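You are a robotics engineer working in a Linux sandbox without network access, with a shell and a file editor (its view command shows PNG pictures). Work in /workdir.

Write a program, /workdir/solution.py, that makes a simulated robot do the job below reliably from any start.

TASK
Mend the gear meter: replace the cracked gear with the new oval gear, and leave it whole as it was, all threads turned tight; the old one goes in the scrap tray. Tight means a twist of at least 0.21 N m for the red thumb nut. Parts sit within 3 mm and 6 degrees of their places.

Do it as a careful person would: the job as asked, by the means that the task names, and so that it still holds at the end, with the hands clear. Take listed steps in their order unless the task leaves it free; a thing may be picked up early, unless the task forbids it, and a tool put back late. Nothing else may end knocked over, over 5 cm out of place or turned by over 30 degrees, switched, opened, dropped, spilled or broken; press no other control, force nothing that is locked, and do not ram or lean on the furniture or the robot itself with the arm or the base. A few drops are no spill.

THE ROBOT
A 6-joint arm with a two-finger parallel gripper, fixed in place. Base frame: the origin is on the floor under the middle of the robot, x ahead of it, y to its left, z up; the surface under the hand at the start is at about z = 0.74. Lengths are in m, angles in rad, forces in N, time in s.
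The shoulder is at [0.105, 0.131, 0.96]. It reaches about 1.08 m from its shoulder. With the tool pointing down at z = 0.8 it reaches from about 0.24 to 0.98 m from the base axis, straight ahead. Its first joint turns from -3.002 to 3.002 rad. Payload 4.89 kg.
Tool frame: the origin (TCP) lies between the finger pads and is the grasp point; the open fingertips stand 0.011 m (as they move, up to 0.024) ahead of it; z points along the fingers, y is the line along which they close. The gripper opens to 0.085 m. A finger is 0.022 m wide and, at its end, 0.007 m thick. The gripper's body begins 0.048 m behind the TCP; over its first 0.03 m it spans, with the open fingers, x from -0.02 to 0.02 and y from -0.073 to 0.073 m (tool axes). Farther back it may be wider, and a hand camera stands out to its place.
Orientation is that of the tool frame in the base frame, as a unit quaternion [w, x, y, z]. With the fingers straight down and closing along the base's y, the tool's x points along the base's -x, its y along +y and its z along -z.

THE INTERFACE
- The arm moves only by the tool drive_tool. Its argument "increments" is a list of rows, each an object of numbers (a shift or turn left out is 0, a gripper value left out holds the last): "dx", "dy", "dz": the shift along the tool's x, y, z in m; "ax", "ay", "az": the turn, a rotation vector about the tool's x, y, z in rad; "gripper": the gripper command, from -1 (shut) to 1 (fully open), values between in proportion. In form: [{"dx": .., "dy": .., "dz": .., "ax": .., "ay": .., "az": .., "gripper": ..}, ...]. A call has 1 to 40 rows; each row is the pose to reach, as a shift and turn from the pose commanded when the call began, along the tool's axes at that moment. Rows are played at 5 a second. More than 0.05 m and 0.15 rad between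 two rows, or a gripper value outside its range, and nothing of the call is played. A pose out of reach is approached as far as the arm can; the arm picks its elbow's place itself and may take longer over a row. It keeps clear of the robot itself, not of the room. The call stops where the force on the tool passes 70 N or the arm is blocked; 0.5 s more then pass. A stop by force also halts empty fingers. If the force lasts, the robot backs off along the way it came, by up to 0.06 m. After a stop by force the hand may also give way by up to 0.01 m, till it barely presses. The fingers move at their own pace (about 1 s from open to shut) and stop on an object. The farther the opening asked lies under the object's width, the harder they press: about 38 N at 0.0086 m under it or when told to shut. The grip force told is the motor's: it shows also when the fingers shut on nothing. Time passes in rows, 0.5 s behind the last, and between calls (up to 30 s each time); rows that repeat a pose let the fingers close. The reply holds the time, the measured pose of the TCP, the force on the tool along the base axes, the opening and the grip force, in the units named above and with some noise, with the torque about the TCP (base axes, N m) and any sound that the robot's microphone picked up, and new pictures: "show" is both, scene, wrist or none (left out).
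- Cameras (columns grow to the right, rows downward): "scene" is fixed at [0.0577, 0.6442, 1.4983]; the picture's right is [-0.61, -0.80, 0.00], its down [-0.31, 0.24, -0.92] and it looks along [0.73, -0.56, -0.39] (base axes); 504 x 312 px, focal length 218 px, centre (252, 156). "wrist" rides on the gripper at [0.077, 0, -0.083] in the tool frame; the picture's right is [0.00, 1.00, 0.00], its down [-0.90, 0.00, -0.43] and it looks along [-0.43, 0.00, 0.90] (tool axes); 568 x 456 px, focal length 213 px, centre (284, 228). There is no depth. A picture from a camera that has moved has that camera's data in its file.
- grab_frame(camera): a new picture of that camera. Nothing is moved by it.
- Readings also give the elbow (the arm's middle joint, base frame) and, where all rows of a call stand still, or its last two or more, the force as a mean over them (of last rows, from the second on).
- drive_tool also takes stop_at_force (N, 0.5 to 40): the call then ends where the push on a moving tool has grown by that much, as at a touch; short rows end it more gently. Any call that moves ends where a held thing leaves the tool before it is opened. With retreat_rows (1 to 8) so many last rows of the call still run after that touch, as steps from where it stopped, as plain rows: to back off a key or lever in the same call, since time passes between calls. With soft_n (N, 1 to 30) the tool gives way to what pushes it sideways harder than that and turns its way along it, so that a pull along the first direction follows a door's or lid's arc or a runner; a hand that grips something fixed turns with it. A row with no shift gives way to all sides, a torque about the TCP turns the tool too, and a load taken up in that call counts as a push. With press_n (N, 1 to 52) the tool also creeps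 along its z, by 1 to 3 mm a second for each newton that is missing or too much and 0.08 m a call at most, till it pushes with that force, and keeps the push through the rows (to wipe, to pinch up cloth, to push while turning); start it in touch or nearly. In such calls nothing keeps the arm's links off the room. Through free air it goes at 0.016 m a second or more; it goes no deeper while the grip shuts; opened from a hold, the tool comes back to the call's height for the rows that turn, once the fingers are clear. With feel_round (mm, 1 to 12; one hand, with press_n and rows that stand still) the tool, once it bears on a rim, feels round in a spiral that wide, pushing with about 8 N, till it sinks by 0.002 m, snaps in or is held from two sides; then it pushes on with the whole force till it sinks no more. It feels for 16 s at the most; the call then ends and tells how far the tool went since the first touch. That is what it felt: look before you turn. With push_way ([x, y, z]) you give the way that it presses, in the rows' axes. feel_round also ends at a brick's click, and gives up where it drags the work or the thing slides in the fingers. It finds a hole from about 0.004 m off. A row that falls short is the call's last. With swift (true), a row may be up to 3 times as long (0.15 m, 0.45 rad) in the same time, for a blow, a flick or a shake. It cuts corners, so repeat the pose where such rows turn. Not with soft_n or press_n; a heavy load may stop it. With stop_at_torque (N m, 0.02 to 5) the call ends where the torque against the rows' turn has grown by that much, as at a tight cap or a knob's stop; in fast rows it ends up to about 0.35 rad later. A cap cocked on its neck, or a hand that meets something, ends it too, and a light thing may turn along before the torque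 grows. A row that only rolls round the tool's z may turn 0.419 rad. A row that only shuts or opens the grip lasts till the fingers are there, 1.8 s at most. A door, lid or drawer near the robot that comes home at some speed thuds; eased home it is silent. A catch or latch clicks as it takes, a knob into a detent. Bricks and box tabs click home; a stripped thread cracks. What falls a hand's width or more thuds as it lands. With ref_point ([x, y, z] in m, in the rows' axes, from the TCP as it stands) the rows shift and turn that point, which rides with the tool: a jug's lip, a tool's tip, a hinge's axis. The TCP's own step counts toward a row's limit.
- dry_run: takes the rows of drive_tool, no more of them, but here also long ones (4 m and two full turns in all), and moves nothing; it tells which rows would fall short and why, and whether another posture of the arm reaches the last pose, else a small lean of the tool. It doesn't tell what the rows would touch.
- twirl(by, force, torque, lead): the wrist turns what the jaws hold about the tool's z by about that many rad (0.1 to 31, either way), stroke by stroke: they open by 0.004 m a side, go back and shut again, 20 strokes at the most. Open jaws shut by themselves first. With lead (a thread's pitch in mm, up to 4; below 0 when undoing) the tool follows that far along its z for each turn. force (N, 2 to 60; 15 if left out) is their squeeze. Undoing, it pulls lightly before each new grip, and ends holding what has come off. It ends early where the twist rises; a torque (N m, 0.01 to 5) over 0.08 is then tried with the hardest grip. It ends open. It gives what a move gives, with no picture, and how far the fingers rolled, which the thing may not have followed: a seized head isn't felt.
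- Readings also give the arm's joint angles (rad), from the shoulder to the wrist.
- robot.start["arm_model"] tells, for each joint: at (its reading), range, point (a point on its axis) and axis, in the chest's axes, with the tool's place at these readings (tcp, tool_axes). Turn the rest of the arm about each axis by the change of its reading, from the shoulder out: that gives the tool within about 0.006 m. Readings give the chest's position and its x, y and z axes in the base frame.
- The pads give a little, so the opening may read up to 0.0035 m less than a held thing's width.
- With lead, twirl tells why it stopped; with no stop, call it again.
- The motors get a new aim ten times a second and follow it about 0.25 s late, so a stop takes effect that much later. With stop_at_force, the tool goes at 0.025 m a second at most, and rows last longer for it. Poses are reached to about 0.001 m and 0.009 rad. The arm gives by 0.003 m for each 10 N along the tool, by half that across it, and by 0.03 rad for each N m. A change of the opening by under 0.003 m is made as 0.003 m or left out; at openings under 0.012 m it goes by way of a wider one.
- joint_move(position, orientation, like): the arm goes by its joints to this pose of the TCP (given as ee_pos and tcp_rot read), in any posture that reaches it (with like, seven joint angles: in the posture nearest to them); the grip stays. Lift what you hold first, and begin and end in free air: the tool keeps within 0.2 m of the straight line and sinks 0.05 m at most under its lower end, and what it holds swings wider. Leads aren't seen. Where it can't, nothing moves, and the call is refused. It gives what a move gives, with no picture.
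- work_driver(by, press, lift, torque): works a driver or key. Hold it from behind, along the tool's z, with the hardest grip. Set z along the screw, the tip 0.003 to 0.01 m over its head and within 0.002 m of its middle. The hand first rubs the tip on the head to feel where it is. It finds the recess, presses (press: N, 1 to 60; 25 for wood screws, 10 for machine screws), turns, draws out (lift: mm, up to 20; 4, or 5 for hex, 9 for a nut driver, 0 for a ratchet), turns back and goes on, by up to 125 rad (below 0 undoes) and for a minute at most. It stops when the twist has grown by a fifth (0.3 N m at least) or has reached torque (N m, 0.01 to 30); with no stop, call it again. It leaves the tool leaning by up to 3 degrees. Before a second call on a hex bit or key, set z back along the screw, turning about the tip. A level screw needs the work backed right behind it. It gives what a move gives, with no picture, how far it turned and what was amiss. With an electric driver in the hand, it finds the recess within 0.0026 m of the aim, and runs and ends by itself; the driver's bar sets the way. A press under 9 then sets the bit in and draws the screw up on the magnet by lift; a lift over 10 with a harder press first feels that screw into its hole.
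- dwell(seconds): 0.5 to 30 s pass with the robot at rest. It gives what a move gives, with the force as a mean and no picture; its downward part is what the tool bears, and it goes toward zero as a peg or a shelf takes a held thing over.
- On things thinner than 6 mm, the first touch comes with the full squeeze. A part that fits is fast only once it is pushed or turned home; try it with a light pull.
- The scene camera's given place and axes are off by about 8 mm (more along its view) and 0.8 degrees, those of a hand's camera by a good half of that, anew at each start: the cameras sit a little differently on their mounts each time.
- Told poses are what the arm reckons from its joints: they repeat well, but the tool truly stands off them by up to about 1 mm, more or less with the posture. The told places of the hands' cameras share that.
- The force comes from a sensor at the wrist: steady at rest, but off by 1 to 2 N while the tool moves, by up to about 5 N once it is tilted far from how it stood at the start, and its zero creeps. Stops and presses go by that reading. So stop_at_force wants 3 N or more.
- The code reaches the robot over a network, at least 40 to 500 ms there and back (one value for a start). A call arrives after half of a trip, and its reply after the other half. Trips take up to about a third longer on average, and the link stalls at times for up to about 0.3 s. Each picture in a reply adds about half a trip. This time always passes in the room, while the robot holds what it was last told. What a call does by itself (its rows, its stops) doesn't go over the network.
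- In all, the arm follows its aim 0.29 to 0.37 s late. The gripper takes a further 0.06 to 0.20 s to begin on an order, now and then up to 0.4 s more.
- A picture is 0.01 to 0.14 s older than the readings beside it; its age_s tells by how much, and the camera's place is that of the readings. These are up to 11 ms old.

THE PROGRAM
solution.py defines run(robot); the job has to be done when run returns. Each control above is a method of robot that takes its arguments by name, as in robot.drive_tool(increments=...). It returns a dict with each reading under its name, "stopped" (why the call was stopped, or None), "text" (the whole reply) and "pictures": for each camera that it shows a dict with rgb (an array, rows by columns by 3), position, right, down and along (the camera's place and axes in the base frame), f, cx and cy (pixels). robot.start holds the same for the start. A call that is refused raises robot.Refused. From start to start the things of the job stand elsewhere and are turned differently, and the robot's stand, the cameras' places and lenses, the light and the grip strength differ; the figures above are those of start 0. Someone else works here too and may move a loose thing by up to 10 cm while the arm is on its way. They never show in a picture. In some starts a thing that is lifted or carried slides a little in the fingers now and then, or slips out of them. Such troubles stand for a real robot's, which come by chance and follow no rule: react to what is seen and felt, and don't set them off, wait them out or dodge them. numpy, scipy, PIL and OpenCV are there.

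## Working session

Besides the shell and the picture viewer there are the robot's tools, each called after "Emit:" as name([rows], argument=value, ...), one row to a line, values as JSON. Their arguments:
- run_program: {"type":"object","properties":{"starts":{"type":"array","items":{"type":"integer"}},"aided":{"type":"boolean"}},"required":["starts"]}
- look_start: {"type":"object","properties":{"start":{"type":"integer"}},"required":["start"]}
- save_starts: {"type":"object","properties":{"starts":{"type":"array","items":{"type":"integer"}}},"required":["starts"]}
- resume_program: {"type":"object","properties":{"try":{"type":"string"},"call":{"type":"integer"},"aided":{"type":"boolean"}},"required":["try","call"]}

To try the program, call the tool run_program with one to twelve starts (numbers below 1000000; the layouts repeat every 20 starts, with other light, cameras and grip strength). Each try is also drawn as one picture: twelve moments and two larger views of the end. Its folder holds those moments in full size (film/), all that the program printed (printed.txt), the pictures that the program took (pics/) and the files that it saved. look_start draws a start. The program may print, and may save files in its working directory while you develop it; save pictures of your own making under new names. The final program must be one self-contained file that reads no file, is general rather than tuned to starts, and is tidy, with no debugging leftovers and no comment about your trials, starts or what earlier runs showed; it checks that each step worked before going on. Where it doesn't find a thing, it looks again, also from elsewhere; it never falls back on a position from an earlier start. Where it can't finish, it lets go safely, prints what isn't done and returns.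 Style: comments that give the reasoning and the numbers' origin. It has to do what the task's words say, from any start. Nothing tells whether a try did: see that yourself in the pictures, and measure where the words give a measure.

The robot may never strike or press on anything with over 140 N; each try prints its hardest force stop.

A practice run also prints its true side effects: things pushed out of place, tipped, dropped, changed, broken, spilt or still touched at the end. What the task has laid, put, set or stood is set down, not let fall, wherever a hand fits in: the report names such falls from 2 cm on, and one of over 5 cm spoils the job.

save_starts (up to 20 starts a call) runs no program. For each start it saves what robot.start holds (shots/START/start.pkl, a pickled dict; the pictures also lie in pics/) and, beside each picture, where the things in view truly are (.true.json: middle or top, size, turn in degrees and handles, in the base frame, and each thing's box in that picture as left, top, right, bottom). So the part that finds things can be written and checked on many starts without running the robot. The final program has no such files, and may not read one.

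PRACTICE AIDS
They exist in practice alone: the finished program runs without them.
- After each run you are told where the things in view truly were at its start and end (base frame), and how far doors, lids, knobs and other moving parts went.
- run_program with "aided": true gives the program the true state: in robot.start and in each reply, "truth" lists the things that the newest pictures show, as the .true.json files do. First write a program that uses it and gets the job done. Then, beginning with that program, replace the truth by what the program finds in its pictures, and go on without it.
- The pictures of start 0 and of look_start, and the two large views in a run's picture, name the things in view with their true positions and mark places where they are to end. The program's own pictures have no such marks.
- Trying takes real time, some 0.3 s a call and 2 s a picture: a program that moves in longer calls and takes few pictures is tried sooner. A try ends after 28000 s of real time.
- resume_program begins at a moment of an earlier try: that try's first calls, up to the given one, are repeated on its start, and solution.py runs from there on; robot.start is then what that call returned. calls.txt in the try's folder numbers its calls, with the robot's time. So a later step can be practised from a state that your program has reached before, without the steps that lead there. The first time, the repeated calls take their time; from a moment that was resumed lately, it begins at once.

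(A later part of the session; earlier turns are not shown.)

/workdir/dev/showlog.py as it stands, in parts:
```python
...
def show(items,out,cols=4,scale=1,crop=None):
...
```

View /tmp/a.png

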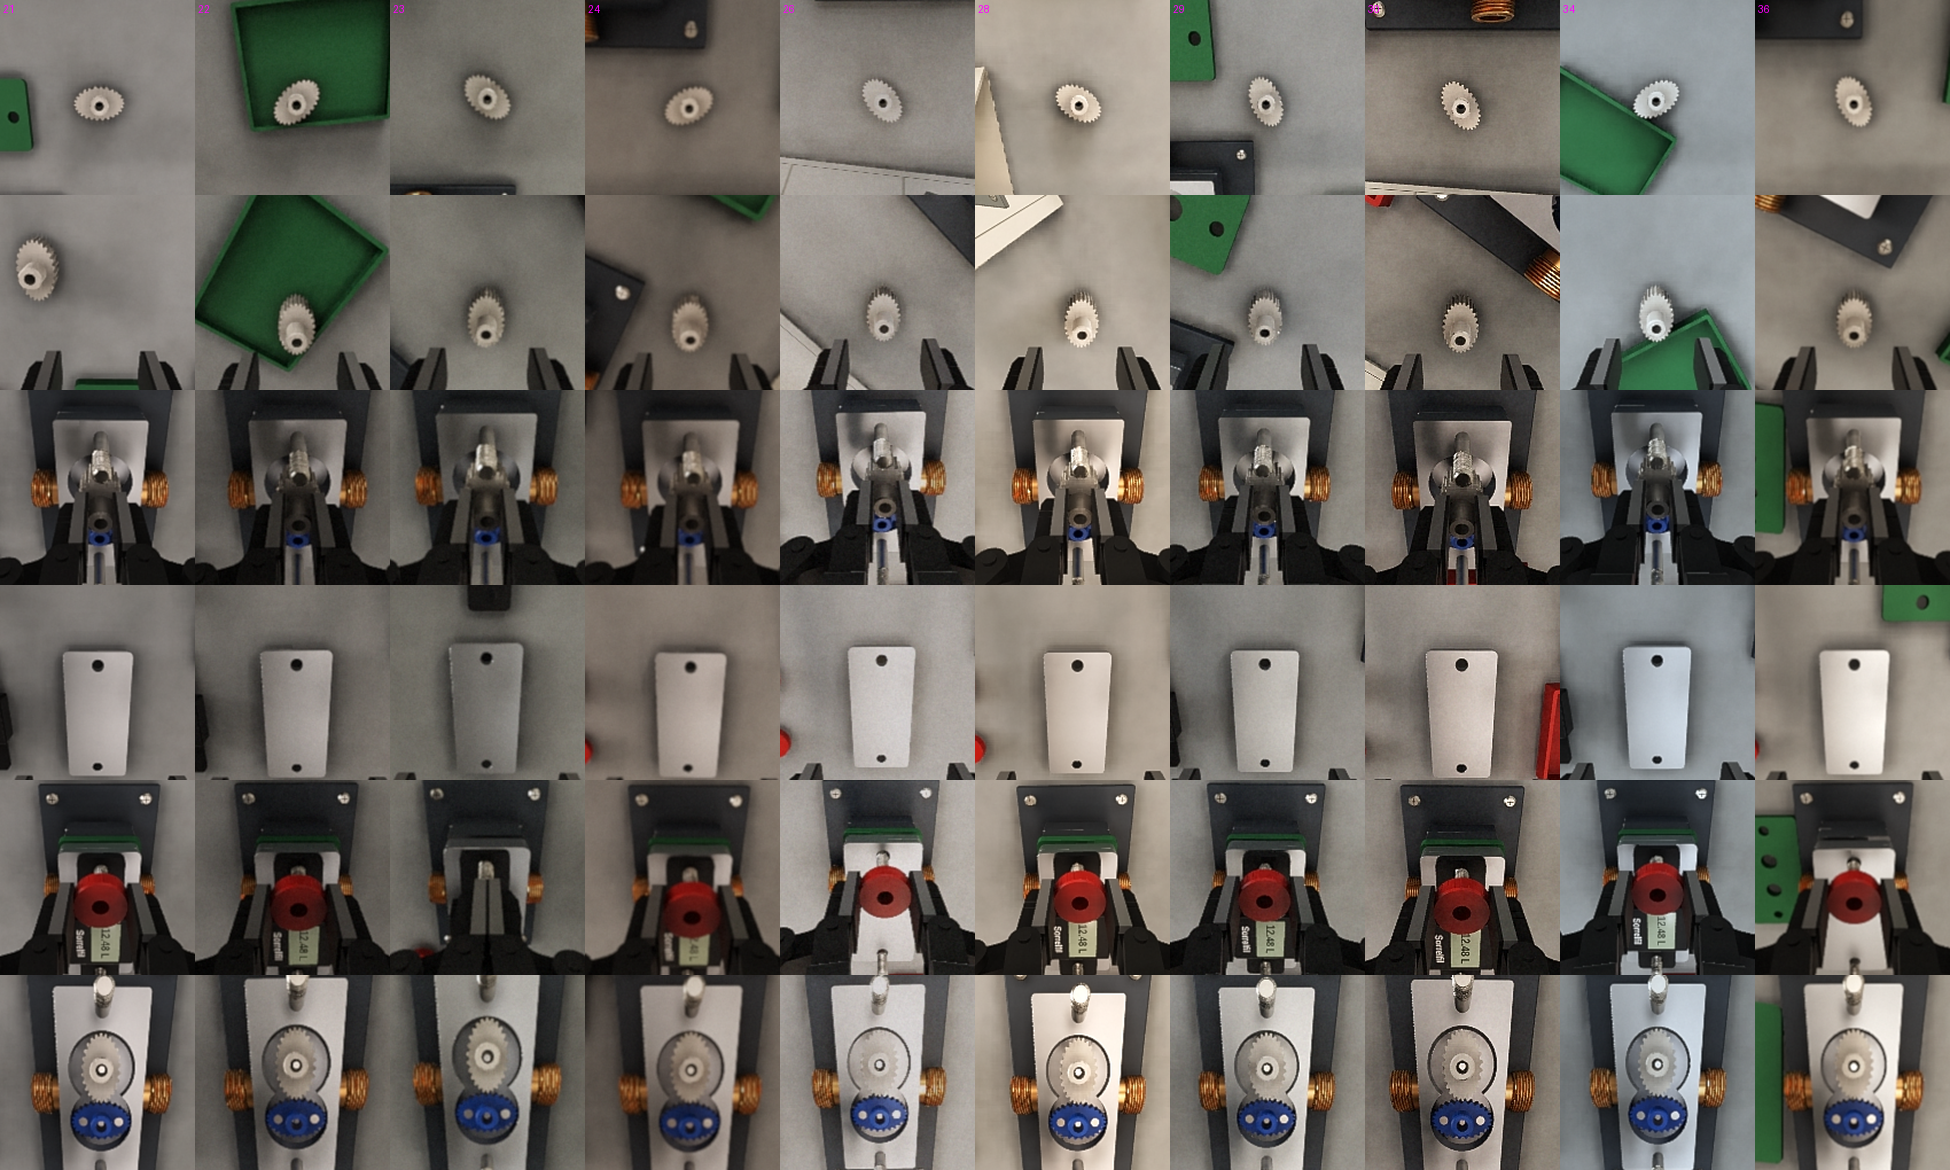

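```bash
cd /workdir && ls && ls dev runs && cat dev/base.py && cat dev/aided.py
```

```text
dev
pics
runs
shots
solution.py
start0
dev:
aided.py
base.py
held.py
mont.py
showlog.py

runs:
002_start0
003_start0
004_start0
005_start0
006_start0
007_start0
007_start17
008_start0
009_start0
010_start0
011_start0
012_start21
012_start22
012_start23
012_start24
012_start26
012_start28
012_start29
012_start30
012_start34
012_start36
import numpy as np, math, json, pickle
from scipy.spatial.transform import Rotation as Rot

def quat2R(q): return Rot.from_quat([q[1],q[2],q[3],q[0]]).as_matrix()
def R2quat(R):
    q=Rot.from_matrix(R).as_quat(); return [float(q[3]),float(q[0]),float(q[1]),float(q[2])]
def Rz(a): return Rot.from_rotvec([0,0,a]).as_matrix()
def Ry(a): return Rot.from_rotvec([0,a,0]).as_matrix()
def Rx(a): return Rot.from_rotvec([a,0,0]).as_matrix()
DOWN=np.diag([-1.,1,-1])
def down(yaw=0,tilt=0): return Rz(yaw)@Ry(-tilt)@DOWN

class Arm:
    def __init__(s,robot):
        s.r=robot; s.last=robot.start
        s.p=np.array(s.last['ee_pos']); s.R=quat2R(s.last['tcp_rot'])
    def sync(s):
        s.p=np.array(s.last['ee_pos']); s.R=quat2R(s.last['tcp_rot'])
    def go(s,p=None,R=None,grip=None,step=0.04,astep=0.14,hold=1,**kw):
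        p=s.p if p is None else np.array(p,float); R=s.R if R is None else R
        while True:
            d=s.R.T@(p-s.p); a=Rot.from_matrix(s.R.T@R).as_rotvec()
            n=max(1,int(math.ceil(max(np.linalg.norm(d)/step,np.linalg.norm(a)/astep))))
            m=min(n,40-hold)
            rows=[]
            for i in list(range(1,m+1))+[m]*hold:
                f=i/n
                row=dict(zip(('dx','dy','dz','ax','ay','az'),[float(v) for v in np.r_[d*f,a*f]]))
                if grip is not None: row['gripper']=float(np.clip(grip/0.085*2-1,-1,1))
                rows.append(row)
            s.last=s.r.drive_tool(increments=rows,**kw)
            f=m/n
            s.p=s.p+s.R@d*f; s.R=s.R@Rot.from_rotvec(a*f).as_matrix()
            if s.last['stopped']:
                print('stopped',s.last['stopped'][:70]); s.sync(); return s.last
            if m==n: return s.last
    def rep(s,tag=''):
        l=s.last
        snd=[x for x in l['text'].split('\n') if 'sound' in x or 'hear' in x]
        print(tag,l['time'],l['ee_pos'],'F',l['force'],'Tz',l['torque'][2],'w',l['gripper_width'],'S' if l['stopped'] else '',snd or '')
    def fine(s,p,R=None,n=2,**kw):
        p=np.array(p,float); R=s.R if R is None else R
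        s.go(p,R,**kw)
        kw.pop('grip',None)
        for i in range(n):
            e=p-np.array(s.last['ee_pos']); a=Rot.from_matrix(R@quat2R(s.last['tcp_rot']).T)
            if np.linalg.norm(e)<0.00025 and a.magnitude()<0.004: break
            s.go(s.p+e,a.as_matrix()@s.R,**kw)
    def txt(s,tag=''):
        t=s.last['text'].split('\n')
        print(tag,' | '.join(l for l in t if not l.startswith(('truth','chest','elbow'))))
    def tru(s,*names):
        for t in s.last.get('truth',[]):
            if not names or any(n in t['name'] for n in names): print('    ',t['name'],t.get('centre'),t.get('yaw'),t.get('tilt'),t.get('foot_top_z'))
    def rows(s,steps,**kw):
        """steps: list of (p,R,grip) absolute commanded poses"""
        rows=[]
        for p,R,g in steps:
            d=s.R.T@(np.array(p)-s.p); a=Rot.from_matrix(s.R.T@R).as_rotvec()
            row=dict(zip(('dx','dy','dz','ax','ay','az'),[float(v) for v in np.r_[d,a]]))
            if g is not None: row['gripper']=float(np.clip(g/0.085*2-1,-1,1))
            rows.append(row)
        s.last=s.r.drive_tool(increments=rows,**kw)
        s.p=np.array(steps[-1][0],float); s.R=steps[-1][1]
        if s.last['stopped']: print('stopped',s.last['stopped'][:70]); s.sync()
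    def roll(s,ang,dz=0,step=0.41,hold=1,**kw):
        n=int(math.ceil(abs(ang)/step))
        rows=[{'az':ang*i/n,'dz':dz*i/n} for i in list(range(1,n+1))+[n]*hold]
        s.last=s.r.drive_tool(increments=rows,**kw)
        s.p=s.p+s.R[:,2]*dz; s.R=s.R@Rz(ang)
        if s.last['stopped']: print('stopped',s.last['stopped'][:70]); s.sync()
    def grip(s,w,n=3,**kw):
        s.last=s.r.drive_tool(increments=[{'gripper':float(np.clip(w/0.085*2-1,-1,1))}]*n,**kw)

G=lambda w: float(np.clip(w/0.085*2-1,-1,1))
def tip(w): return 0.011+math.sqrt(0.057**2-(w/2-0.005)**2)-math.sqrt(0.057**2-0.0375**2)-0.0004
class Job:
    def __init__(s,robot,M,yaw):
        s.r=robot; s.A=Arm(robot); s.M=np.array(M); s.yaw=yaw; s.log=[]
    def P(s,u,v,z): return np.r_[s.M[:2],0]+Rz(s.yaw)@np.array([v,u,z])
    def D(s,a,t=0): return down(s.yaw+a,t)
    def snap(s,tag):
        A=s.A
        A.last=s.r.drive_tool(increments=[{}],show='wrist')
        s.log.append((tag,{k:v for k,v in A.last.items() if k!='text'}))
        pickle.dump(s.log,open('log.pkl','wb'))
    def to(s,p,R=None,**kw):
        A=s.A
        if R is not None:
            # never take the short way round through the wrist's stop
            while True:
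                cur=math.atan2(-A.R[1,0],-A.R[0,0])-s.yaw; cur=(cur+math.pi)%(2*math.pi)-math.pi
                new=math.atan2(-R[1,0],-R[0,0])-s.yaw; new=(new+math.pi)%(2*math.pi)-math.pi
                if abs(new-cur)<2.5: break
                A.roll(-(new-cur)*0.7)
        A.go(p,R,**kw)
    def strokes(s,n,h,sign,lead,open_=0.034,shut=0.02,**kw):
        rows=[];z=0
        for k in range(n):
            dz=sign*lead*2*h/(2*math.pi)
            rows+=[{'dz':z,'gripper':G(shut)}]+[{'az':sign*2*h*j/3,'dz':z+dz*j/3} for j in (1,2,3,3)]
            z+=dz
            rows+=[{'az':sign*2*h,'dz':z,'gripper':G(open_)}]+[{'az':sign*2*h*j/3,'dz':z} for j in (2,1,0,0)]
        A=s.A
        A.last=s.r.drive_tool(increments=rows,**kw)
        A.p=A.p+A.R[:,2]*z
        if A.last['stopped']: print('stopped',A.last['stopped'][:70]); A.sync()
    def touch(s,dz,f=4,step=0.001):
        s.A.go(s.A.p-[0,0,dz],step=step,stop_at_force=f); s.A.rep('touch')
import numpy as np, math, json, pickle
from scipy.spatial.transform import Rotation as Rot

def quat2R(q): return Rot.from_quat([q[1],q[2],q[3],q[0]]).as_matrix()
def R2quat(R):
    q=Rot.from_matrix(R).as_quat(); return [float(q[3]),float(q[0]),float(q[1]),float(q[2])]
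def Rz(a): return Rot.from_rotvec([0,0,a]).as_matrix()
def Ry(a): return Rot.from_rotvec([0,a,0]).as_matrix()
def Rx(a): return Rot.from_rotvec([a,0,0]).as_matrix()
DOWN=np.diag([-1.,1,-1])
def down(yaw=0,tilt=0): return Rz(yaw)@Ry(-tilt)@DOWN

class Arm:
    def __init__(s,robot):
        s.r=robot; s.last=robot.start
        s.p=np.array(s.last['ee_pos']); s.R=quat2R(s.last['tcp_rot'])
    def sync(s):
        s.p=np.array(s.last['ee_pos']); s.R=quat2R(s.last['tcp_rot'])
    def go(s,p=None,R=None,grip=None,step=0.04,astep=0.14,hold=1,**kw):
        p=s.p if p is None else np.array(p,float); R=s.R if R is None else R
        while True:
            d=s.R.T@(p-s.p); a=Rot.from_matrix(s.R.T@R).as_rotvec()
            n=max(1,int(math.ceil(max(np.linalg.norm(d)/step,np.linalg.norm(a)/astep))))
            m=min(n,40-hold)
            rows=[]
            for i in list(range(1,m+1))+[m]*hold:
                f=i/n
                row=dict(zip(('dx','dy','dz','ax','ay','az'),[float(v) for v in np.r_[d*f,a*f]]))
                if grip is not None: row['gripper']=float(np.clip(grip/0.085*2-1,-1,1))
                rows.append(row)
            s.last=s.r.drive_tool(increments=rows,**kw)
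            f=m/n
            s.p=s.p+s.R@d*f; s.R=s.R@Rot.from_rotvec(a*f).as_matrix()
            if s.last['stopped']:
                print('stopped',s.last['stopped'][:70]); s.sync(); return s.last
            if m==n: return s.last
    def rep(s,tag=''):
        l=s.last
        snd=[x for x in l['text'].split('\n') if 'sound' in x or 'hear' in x]
        print(tag,l['time'],l['ee_pos'],'F',l['force'],'Tz',l['torque'][2],'w',l['gripper_width'],'S' if l['stopped'] else '',snd or '')
    def fine(s,p,R=None,n=2,**kw):
        p=np.array(p,float); R=s.R if R is None else R
        s.go(p,R,**kw)
        kw.pop('grip',None)
        for i in range(n):
            e=p-np.array(s.last['ee_pos']); a=Rot.from_matrix(R@quat2R(s.last['tcp_rot']).T)
            if np.linalg.norm(e)<0.00025 and a.magnitude()<0.004: break
            s.go(s.p+e,a.as_matrix()@s.R,**kw)
    def txt(s,tag=''):
        t=s.last['text'].split('\n')
        print(tag,' | '.join(l for l in t if not l.startswith(('truth','chest','elbow'))))
    def tru(s,*names):
        for t in s.last.get('truth',[]):
            if not names or any(n in t['name'] for n in names): print('    ',t['name'],t.get('centre'),t.get('yaw'),t.get('tilt'),t.get('foot_top_z'))
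    def rows(s,steps,**kw):
        """steps: list of (p,R,grip) absolute commanded poses"""
        rows=[]
        for p,R,g in steps:
            d=s.R.T@(np.array(p)-s.p); a=Rot.from_matrix(s.R.T@R).as_rotvec()
            row=dict(zip(('dx','dy','dz','ax','ay','az'),[float(v) for v in np.r_[d,a]]))
            if g is not None: row['gripper']=float(np.clip(g/0.085*2-1,-1,1))
            rows.append(row)
        s.last=s.r.drive_tool(increments=rows,**kw)
        s.p=np.array(steps[-1][0],float); s.R=steps[-1][1]
        if s.last['stopped']: print('stopped',s.last['stopped'][:70]); s.sync()
    def roll(s,ang,dz=0,step=0.41,hold=1,**kw):
        n=int(math.ceil(abs(ang)/step))
        rows=[{'az':ang*i/n,'dz':dz*i/n} for i in list(range(1,n+1))+[n]*hold]
        s.last=s.r.drive_tool(increments=rows,**kw)
        s.p=s.p+s.R[:,2]*dz; s.R=s.R@Rz(ang)
        if s.last['stopped']: print('stopped',s.last['stopped'][:70]); s.sync()
    def grip(s,w,n=3,**kw):
        s.last=s.r.drive_tool(increments=[{'gripper':float(np.clip(w/0.085*2-1,-1,1))}]*n,**kw)

G=lambda w: float(np.clip(w/0.085*2-1,-1,1))
def tip(w): return 0.011+math.sqrt(0.057**2-(w/2-0.005)**2)-math.sqrt(0.057**2-0.0375**2)-0.0004
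class Job:
    def __init__(s,robot,M,yaw):
        s.r=robot; s.A=Arm(robot); s.M=np.array(M); s.yaw=yaw; s.log=[]
    def P(s,u,v,z): return np.r_[s.M[:2],0]+Rz(s.yaw)@np.array([v,u,z])
    def D(s,a,t=0): return down(s.yaw+a,t)
    def snap(s,tag):
        A=s.A
        A.last=s.r.drive_tool(increments=[{}],show='wrist')
        s.log.append((tag,{k:v for k,v in A.last.items() if k!='text'}))
        pickle.dump(s.log,open('log.pkl','wb'))
    def to(s,p,R=None,**kw):
        A=s.A
        if R is not None:
            # never take the short way round through the wrist's stop
            while True:
                cur=math.atan2(-A.R[1,0],-A.R[0,0])-s.yaw; cur=(cur+math.pi)%(2*math.pi)-math.pi
                new=math.atan2(-R[1,0],-R[0,0])-s.yaw; new=(new+math.pi)%(2*math.pi)-math.pi
                if abs(new-cur)<2.5: break
                A.roll(-(new-cur)*0.7)
        A.go(p,R,**kw)
    def strokes(s,n,h,sign,lead,open_=0.034,shut=0.02,**kw):
        rows=[];z=0
        for k in range(n):
            dz=sign*lead*2*h/(2*math.pi)
            rows+=[{'dz':z,'gripper':G(shut)}]+[{'az':sign*2*h*j/3,'dz':z+dz*j/3} for j in (1,2,3,3)]
            z+=dz
            rows+=[{'az':sign*2*h,'dz':z,'gripper':G(open_)}]+[{'az':sign*2*h*j/3,'dz':z} for j in (2,1,0,0)]
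        A=s.A
        A.last=s.r.drive_tool(increments=rows,**kw)
        A.p=A.p+A.R[:,2]*z
        if A.last['stopped']: print('stopped',A.last['stopped'][:70]); A.sync()
    def touch(s,dz,f=4,step=0.001):
        s.A.go(s.A.p-[0,0,dz],step=step,stop_at_force=f); s.A.rep('touch')
def run(robot):
    import io,contextlib,traceback
    with open('out.txt','w') as f, contextlib.redirect_stdout(f):
        try: run2(robot)
        except Exception: traceback.print_exc(file=f)
def run2(robot):
    tr=robot.start['truth']
    c=[t for t in tr if t['name']=='counter head'][0]
    J=Job(robot,c['centre'],math.radians(c['yaw']+90)); A=J.A; P=J.P; D=J.D; Q=math.pi/2
    known={}
    def snap(tag):
        J.snap(tag)
        for t in A.last['truth']:
            if 'centre' in t and 'nut' not in t['name']: known[t['name']]=t
    def where(name,near=None):
        c=[t for t in A.last['truth'] if name in t['name'] and 'centre' in t] or [t for k,t in known.items() if name in k]
        if near is not None: c.sort(key=lambda t:np.linalg.norm(np.array(t['centre'][:2])-near[:2]))
        return np.array(c[0]['centre']),math.radians(c[0]['yaw'])
    az=math.atan2(A.p[1],A.p[0])
    J.to([0.58*math.cos(az),0.58*math.sin(az),1.05],down(az)); snap('find')
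    for u,v in ((0.05,-0.08),(0.2,0.06),(-0.05,0.06)):
        J.to(P(u,v,1.0),D(0)); snap('over')
    for a,t,z,back in ((0,0,0.92,0.06),(Q,0,0.86,0.04),(0,0.5,0.87,0.0),(0,0,0.86,0.06),(-Q,0,0.92,0.06),(-Q,0,0.86,0.04)):
        J.to(P(0,0,z)-D(a)[:,0]*back,D(a,t)); snap('cal')
    g,_=where('oval'); gl=Rz(-J.yaw)@(g-J.M); print('gear',gl)
    others=[(gl[1],gl[0])]
    if 'green spares tray' in known:
        t=Rz(-J.yaw)@(where('spares')[0]-J.M); others+=[(t[1]+a,t[0]+b) for a in(-.03,.03) for b in (-.02,.02)]
    free=[s for s in [(0,-0.125),(-0.13,-0.125),(0.13,-0.125),(-0.13,-0.225),(0,-0.225),(-0.26,-0.125),(-0.26,-0.225),(-0.39,-0.225)] if all(abs(s[0]-o[0])>0.085 or abs(s[1]-o[1])>0.07 for o in others)]
    nuts=((0.045,(free[3][0]+0.03,free[3][1])),(-0.045,(free[3][0]-0.03,free[3][1])))
    plates=(('counter',0.044,0.804,0.810,free[2]),('cover',0.052,0.790,0.793,free[1]),('sealing',0.056,0.782,0.7835,free[0]))
    h=0.6
    for u,slot in nuts:
        J.to(P(u,0,0.86),D(-Q-h),grip=0.034)
        A.fine(P(u,0,0.853),D(-Q-h),n=1)
        A.go(A.p-[0,0,0.0135])
        for i in range(11):
            J.strokes(3,h,-1,0.00125,shut=0.02 if i==0 else 0.024)
        A.roll(-h); A.grip(0.0); A.rep('nut grip')
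        A.go(A.p+[0,0,0.003],hold=3); A.rep('pull')
        A.go(A.p+[0,0,0.015]); snap('nut held'); A.tru('nut')
        J.to(P(*slot,0.86)); J.to(P(*slot,0.776)); snap('nut held'); A.tru('nut'); J.touch(0.012); A.grip(0.045)
        J.to(P(*slot,0.87))
    for name,w,foot,zt,slot in plates:
        J.to(P(0,0,0.86),D(-Q),grip=w+0.014); snap(name+' on meter')
        zg=zt+tip(w)
        A.fine(P(0,0,zg),D(-Q),n=1); A.grip(0); A.rep(name+' grip')
        A.go(P(0,0,zg+0.832-foot),step=0.006,stop_at_force=12); snap(name+' held'); A.tru(name)
        J.to(P(*slot,A.p[2])); J.to(P(*slot,zg+0.746-foot)); snap(name+' held'); A.tru(name); J.touch(0.012); A.grip(w+0.014)
        J.to(P(*slot,0.87))
    J.to(P(-0.06,0,0.86),grip=0.024); snap('open'); A.tru('cracked','rotor')
    J.to(P(0.0155,0,0.86),D(-Q),grip=0.024)
    A.fine(P(0.0155,0,0.8075),D(-Q),n=1); A.grip(0); A.rep('old grip')
    A.go(P(0.0155,0,0.875),step=0.006,stop_at_force=12); snap('old held'); A.tru('cracked')
    t,_=where('scrap'); t[2]=0
    J.to(t+[0,0,0.875]); snap('old held'); J.to(t+[0,0,0.79]); J.touch(0.008); A.grip(0.03); J.to(t+[0,0,0.87]); snap('scrap'); A.tru('cracked')
    J.to(P(-0.06,0,0.87)); snap('empty')
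    for i in range(3):
        g,yaw=where('oval'); z=g[2]; g[2]=0
        J.to(g+[0,0,0.87]+Rz(J.yaw)@[0.06,0,0],D(0),grip=0.04); snap('new'); A.tru('oval')
        if np.linalg.norm(where('oval')[0][:2]-g[:2])<0.003: break
    yaw=(yaw-J.yaw+Q)%math.pi-Q
    J.to(g+[0,0,0.87],D(yaw)); J.to(g+[0,0,0.82],D(yaw)); snap('new hover'); A.tru('oval')
    g,_=where('oval'); z=g[2]; g[2]=0
    J.to(g+[0,0,0.82])
    A.fine(g+[0,0,z+0.0265],D(yaw),n=1); A.grip(0); A.rep('new grip')
    A.go(A.p+[0,0,0.02]); snap('new held'); A.go(g+[0,0,0.875])
    J.to(P(0.0155,0,0.875),D(-Q)); A.fine(P(0.0155,0,0.83),D(-Q)); snap('new over'); A.tru('oval')
    J.touch(0.026,5); A.grip(0.024); A.go(A.p+[0,0,0.055]); J.to(P(-0.06,0,0.86)); snap('new in'); A.tru('oval','rotor')
    for name,w,foot,zt,slot in plates[::-1]:
        J.to(P(*slot,0.86),D(-Q),grip=w+0.014); snap(name+' on table')
        c,y=where(name); zg=zt+tip(w); y=(y-J.yaw+math.pi)%math.pi-math.pi+J.yaw
        J.to([c[0],c[1],0.80],down(y)); snap(name+' on table'); A.tru(name)
        c,_=where(name); J.to([c[0],c[1],0.80])
        A.fine([c[0],c[1],zg-foot+0.74],down(y),n=1); A.grip(0); A.rep('grip')
        J.to([c[0],c[1],zg+0.834-foot]); A.fine(P(0,0,zg+0.829-foot),D(-Q)); snap(name+' over'); A.tru(name)
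        J.touch(0.833-foot,6,step=0.002); A.grip(w+0.014); J.to(P(0,0,0.86)); snap(name+' in'); A.tru(name)
    for u,slot in nuts:
        J.to(P(*slot,0.86),D(-Q),grip=0.045); snap('nut on table')
        c,y=where('nut',P(*slot,0)); J.to([c[0],c[1],0.80]); snap('nut on table')
        c,y=where('nut',c); J.to([c[0],c[1],0.80])
        A.fine([c[0],c[1],0.769],D(-Q),n=1); A.grip(0); A.rep('grip')
        J.to([c[0],c[1],0.862]); A.fine(P(u,0,0.858),D(-Q)); snap('nut over'); A.tru('nut')
        J.touch(0.014,4); A.grip(0.034); J.to(P(0,0,0.87)); snap('nut on'); A.tru('nut')
    print('END')
```

```bash
cd /workdir && cat dev/showlog.py dev/mont.py dev/held.py; python3 -c "
import pickle
s=pickle.load(open('shots/0/start.pkl','rb'))
print(s.keys()); print(s['text'][:1500]); print({k:(v if k!='rgb' else v.shape) for k,v in s['pictures']['wrist'].items()}); print(s['arm_model'])
"; ls shots/0 shots/0/pics; cat shots/0/pics/*scene.true.json | head -c 5000
```

```text
import sys,pickle,numpy as np
from PIL import Image, ImageDraw
def show(items,out,cols=4,scale=1,crop=None):
    ims=[]
    for tag,rgb in items:
        im=Image.fromarray(np.asarray(rgb).astype(np.uint8))
        if crop: im=im.crop(crop)
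        im=im.resize((int(im.width*scale),int(im.height*scale)),Image.LANCZOS)
        ImageDraw.Draw(im).text((3,3),tag,fill=(255,0,255)); ims.append(im)
    w=max(i.width for i in ims);h=max(i.height for i in ims); cols=min(cols,len(ims))
    W=Image.new('RGB',(w*cols,h*((len(ims)+cols-1)//cols)))
    for i,im in enumerate(ims): W.paste(im,(w*(i%cols),h*(i//cols)))
    W.save(out)
import sys
from PIL import Image, ImageDraw
def mont(files,out,cols=3,scale=1.0,crop=None):
    ims=[]
    for f in files:
        im=Image.open(f).convert('RGB')
        if crop: im=im.crop(crop)
        im=im.resize((int(im.width*scale),int(im.height*scale)),Image.LANCZOS)
        ImageDraw.Draw(im).text((3,3),'/'.join(f.split('/')[-3::2]),fill=(255,255,0))
        ims.append(im)
    w=max(i.width for i in ims);h=max(i.height for i in ims)
    cols=min(cols,len(ims))
    W=Image.new('RGB',(w*cols,h*((len(ims)+cols-1)//cols)))
    for i,im in enumerate(ims): W.paste(im,(w*(i%cols),h*(i//cols)))
    W.save(out)
if __name__=='__main__':
    import argparse
    p=argparse.ArgumentParser();p.add_argument('files',nargs='+');p.add_argument('-o',default='/tmp/m.png');p.add_argument('-c',type=int,default=3);p.add_argument('-s',type=float,default=1);p.add_argument('-k')
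    a=p.parse_args(); mont(a.files,a.o,a.c,a.s,tuple(map(int,a.k.split(','))) if a.k else None)
import sys,pickle,numpy as np,math
sys.path.insert(0,'/workdir/dev')
from base import *
for d in sys.argv[1:]:
    L=pickle.load(open(f'runs/{d}/log.pkl','rb')); print('==',d)
    for i,(t,r) in enumerate(L):
        if not ('held' in t or ' over' in t): continue
        key={'nut':'nut','counter':'counter','cover':'cover','sealing':'sealing','old':'cracked','new':'oval'}[t.split()[0]]
        c=[x for x in r['truth'] if key in x['name']]
        if not c: print(i,t,'not seen',r['gripper_width']); continue
        p=np.array(r['ee_pos']);R=quat2R(r['tcp_rot'])
        c=min(c,key=lambda x:np.linalg.norm(np.array(x['centre'])-p))
        e=(R.T@(np.array(c['centre'])-p)*1000).round(1)
        nom={'nut':22,'counter':19,'cover':17,'sealing':17.5,'cracked':26,'oval':26}[key]
        if np.abs(e[:2]).max()>1.1 or abs(e[2]-nom)>1.5 or c['tilt']>0: print(i,t,r['time'],e,'tilt',c['tilt'],'w',r['gripper_width'],r['grasp_force'])
dict_keys(['stopped', 'text', 'time', 'ee_pos', 'tcp_rot', 'force', 'torque', 'gripper_width', 'grasp_force', 'joint angles', 'elbow', 'chest position', 'chest axes', 'pictures', 'arm_model'])
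time: 0.0
ee_pos: [0.5279, -0.0182, 1.0214]
tcp_rot: [0.001, -0.001, 1.0, 0.0]
force: [0.0, 0.0, 0.0]
torque: [0.0, 0.0, 0.0]
gripper_width: 0.0852
grasp_force: 0.0
joint angles: [-0.33, -0.058, 0.0, 1.943, 1.887, 1.571, -0.33]
elbow: [0.0389, 0.0151, 1.384]
chest position: [0.0001, -0.0001, 0.9599]
chest axes: [[1.0, 0.0004, 0.0], [-0.0004, 1.0, 0.0], [0.0, 0.0, 1.0]]
{'position': array([ 0.4501, -0.0178,  1.1044]), 'right': array([-0.    ,  1.    ,  0.0015]), 'down': array([ 9.025e-01, -6.000e-04,  4.307e-01]), 'along': array([ 0.4307,  0.0013, -0.9025]), 'f': 212.6, 'cx': 284.0, 'cy': 228.0, 'age_s': 0.12, 'rgb': (456, 568, 3)}
{'at': [-0.32952, -0.05777, 0.0, 1.94273, 1.88618, 1.57062, -0.33004], 'range': [[-2.96706, 2.96706], [-1.65806, 1.95477], [0.0, 0.0], [0.03491, 2.86234], [-1.15192, 4.76475], [-2.96706, 2.96706], [-3.05433, 3.05433]], 'point': [[0.06, 0.0, 0.0], [0.1046, 0.1306, 0.0], [0.1046, 0.1306, 0.0], [0.0391, 0.0146, 0.4243], [0.3918, -0.1061, 0.3031], [0.4329, 0.0141, 0.3031], [0.5276, -0.0183, 0.2033]], 'axis': [[0.0, 0.0, 1.0], [0.3235, 0.9462, 0.0], [0.0, 0.0, 0.0], [0.3235, 0.9462, 0.0], [-0.3235, -0.9462, 0.0], [-0.9462, 0.3235, -0.0012], [0.0012, -0.0002, -1.0]], 'slides': [False, False, False, False, False, False, False], 'tcp': [0.5278, -0.0183, 0.0612], 'tool_axes': [[-1.0, -0.0006, -0.0012], [-0.0006, 1.0, -0.0002], [0.0012, -0.0002, -1.0]]}
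shots/0:
pics
start.pkl

shots/0/pics:
000_scene.json
000_scene.png
000_scene.true.json
000_wrist.json
000_wrist.png
000_wrist.true.json
{"time_s": 0.0, "things": [{"name": "oval gear", "centre": [0.666, 0.47, 0.755], "size": [0.036, 0.022, 0.031], "yaw": -74.0, "tilt": 0, "foot_top_z": [0.74, 0.771], "box": [189, 271, 198, 282]}, {"name": "sealing plate", "centre": [0.67, 0.14, 0.786], "size": [0.114, 0.056, 0.008], "yaw": -90.0, "tilt": 0, "foot_top_z": [0.782, 0.79], "box": [247, 229, 273, 241]}, {"name": "bearing cover", "centre": [0.67, 0.14, 0.797], "size": [0.11, 0.052, 0.014], "yaw": -90.0, "tilt": 0, "foot_top_z": [0.79, 0.804], "box": [247, 222, 272, 239]}, {"name": "counter head", "centre": [0.67, 0.14, 0.814], "size": [0.11, 0.044, 0.02], "yaw": -90.0, "tilt": 0, "foot_top_z": [0.804, 0.824], "box": [249, 221, 271, 235]}, {"name": "red thumb nut", "centre": [0.67, 0.185, 0.818], "size": [0.028, 0.028, 0.015], "yaw": -90.0, "tilt": 0, "foot_top_z": [0.81, 0.825]}, {"name": "red thumb nut", "centre": [0.67, 0.095, 0.818], "size": [0.028, 0.028, 0.015], "yaw": -90.0, "tilt": 0, "foot_top_z": [0.81, 0.825]}, {"name": "scrap tray", "top": [0.72, -0.075, 0.744], "size": [0.112, 0.082], "yaw": -90.0}, {"name": "scrap tray", "centre": [0.72, -0.075, 0.751], "size": [0.12, 0.09, 0.022], "yaw": -90.0, "tilt": 0, "foot_top_z": [0.74, 0.762], "box": [271, 205, 299, 225]}, {"name": "red lead", "centre": [0.601, -0.292, 0.743], "corners": [[0.54, -0.268, 0.742], [0.535, -0.314, 0.742], [0.686, -0.324, 0.746], [0.686, -0.26, 0.746]], "top_z": 0.747, "box": [312, 202, 341, 219]}, {"name": "red plug", "centre": [0.708, -0.26, 0.746], "size": [0.013, 0.013, 0.048], "yaw": -90.0, "tilt": 90, "foot_top_z": [0.74, 0.753]}, {"name": "spanner", "centre": [0.41, 0.295, 0.744], "size":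 [0.174, 0.03, 0.009], "yaw": -87.0, "tilt": 1, "foot_top_z": [0.738, 0.749], "handles": [[0.409, 0.294, 0.744]], "box": [260, 286, 291, 312]}, {"name": "gear meter leaflet", "centre": [0.916, 0.115, 0.873], "size": [0.42, 0.193, 0.265], "yaw": -87.0, "tilt": 0, "foot_top_z": [0.74, 1.005], "box": [191, 156, 274, 239]}, {"name": "red plug", "centre": [0.708, -0.324, 0.746], "size": [0.013, 0.013, 0.048], "yaw": -90.0, "tilt": 90, "foot_top_z": [0.74, 0.753]}]}
```

```bash
cd /workdir && python3 -c "
import sys,pickle; sys.path.insert(0,'dev')
from showlog import show
L=pickle.load(open('runs/012_start22/log.pkl','rb'))
print([(i,t) for i,(t,r) in enumerate(L)])
show([(f'{i} {t}',r['pictures']['wrist']['rgb']) for i,(t,r) in enumerate(L[:10])],'/tmp/a.png',cols=3,scale=1,crop=(0,0,568,330))
"
```

```text
[(0, 'find'), (1, 'over'), (2, 'over'), (3, 'over'), (4, 'cal'), (5, 'cal'), (6, 'cal'), (7, 'cal'), (8, 'cal'), (9, 'cal'), (10, 'nut held'), (11, 'nut held'), (12, 'nut held'), (13, 'nut held'), (14, 'counter on meter'), (15, 'counter held'), (16, 'counter held'), (17, 'cover on meter'), (18, 'cover held'), (19, 'cover held'), (20, 'sealing on meter'), (21, 'sealing held'), (22, 'sealing held'), (23, 'open'), (24, 'old held'), (25, 'old held'), (26, 'scrap'), (27, 'empty'), (28, 'new'), (29, 'new hover'), (30, 'new held'), (31, 'new over'), (32, 'new in'), (33, 'sealing on table'), (34, 'sealing on table'), (35, 'sealing over'), (36, 'sealing in'), (37, 'cover on table'), (38, 'cover on table'), (39, 'cover over'), (40, 'cover in'), (41, 'counter on table'), (42, 'counter on table'), (43, 'counter over'), (44, 'counter in'), (45, 'nut on table'), (46, 'nut on table'), (47, 'nut over'), (48, 'nut on'), (49, 'nut on table'), (50, 'nut on table'), (51, 'nut over'), (52,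 'nut on')]
```

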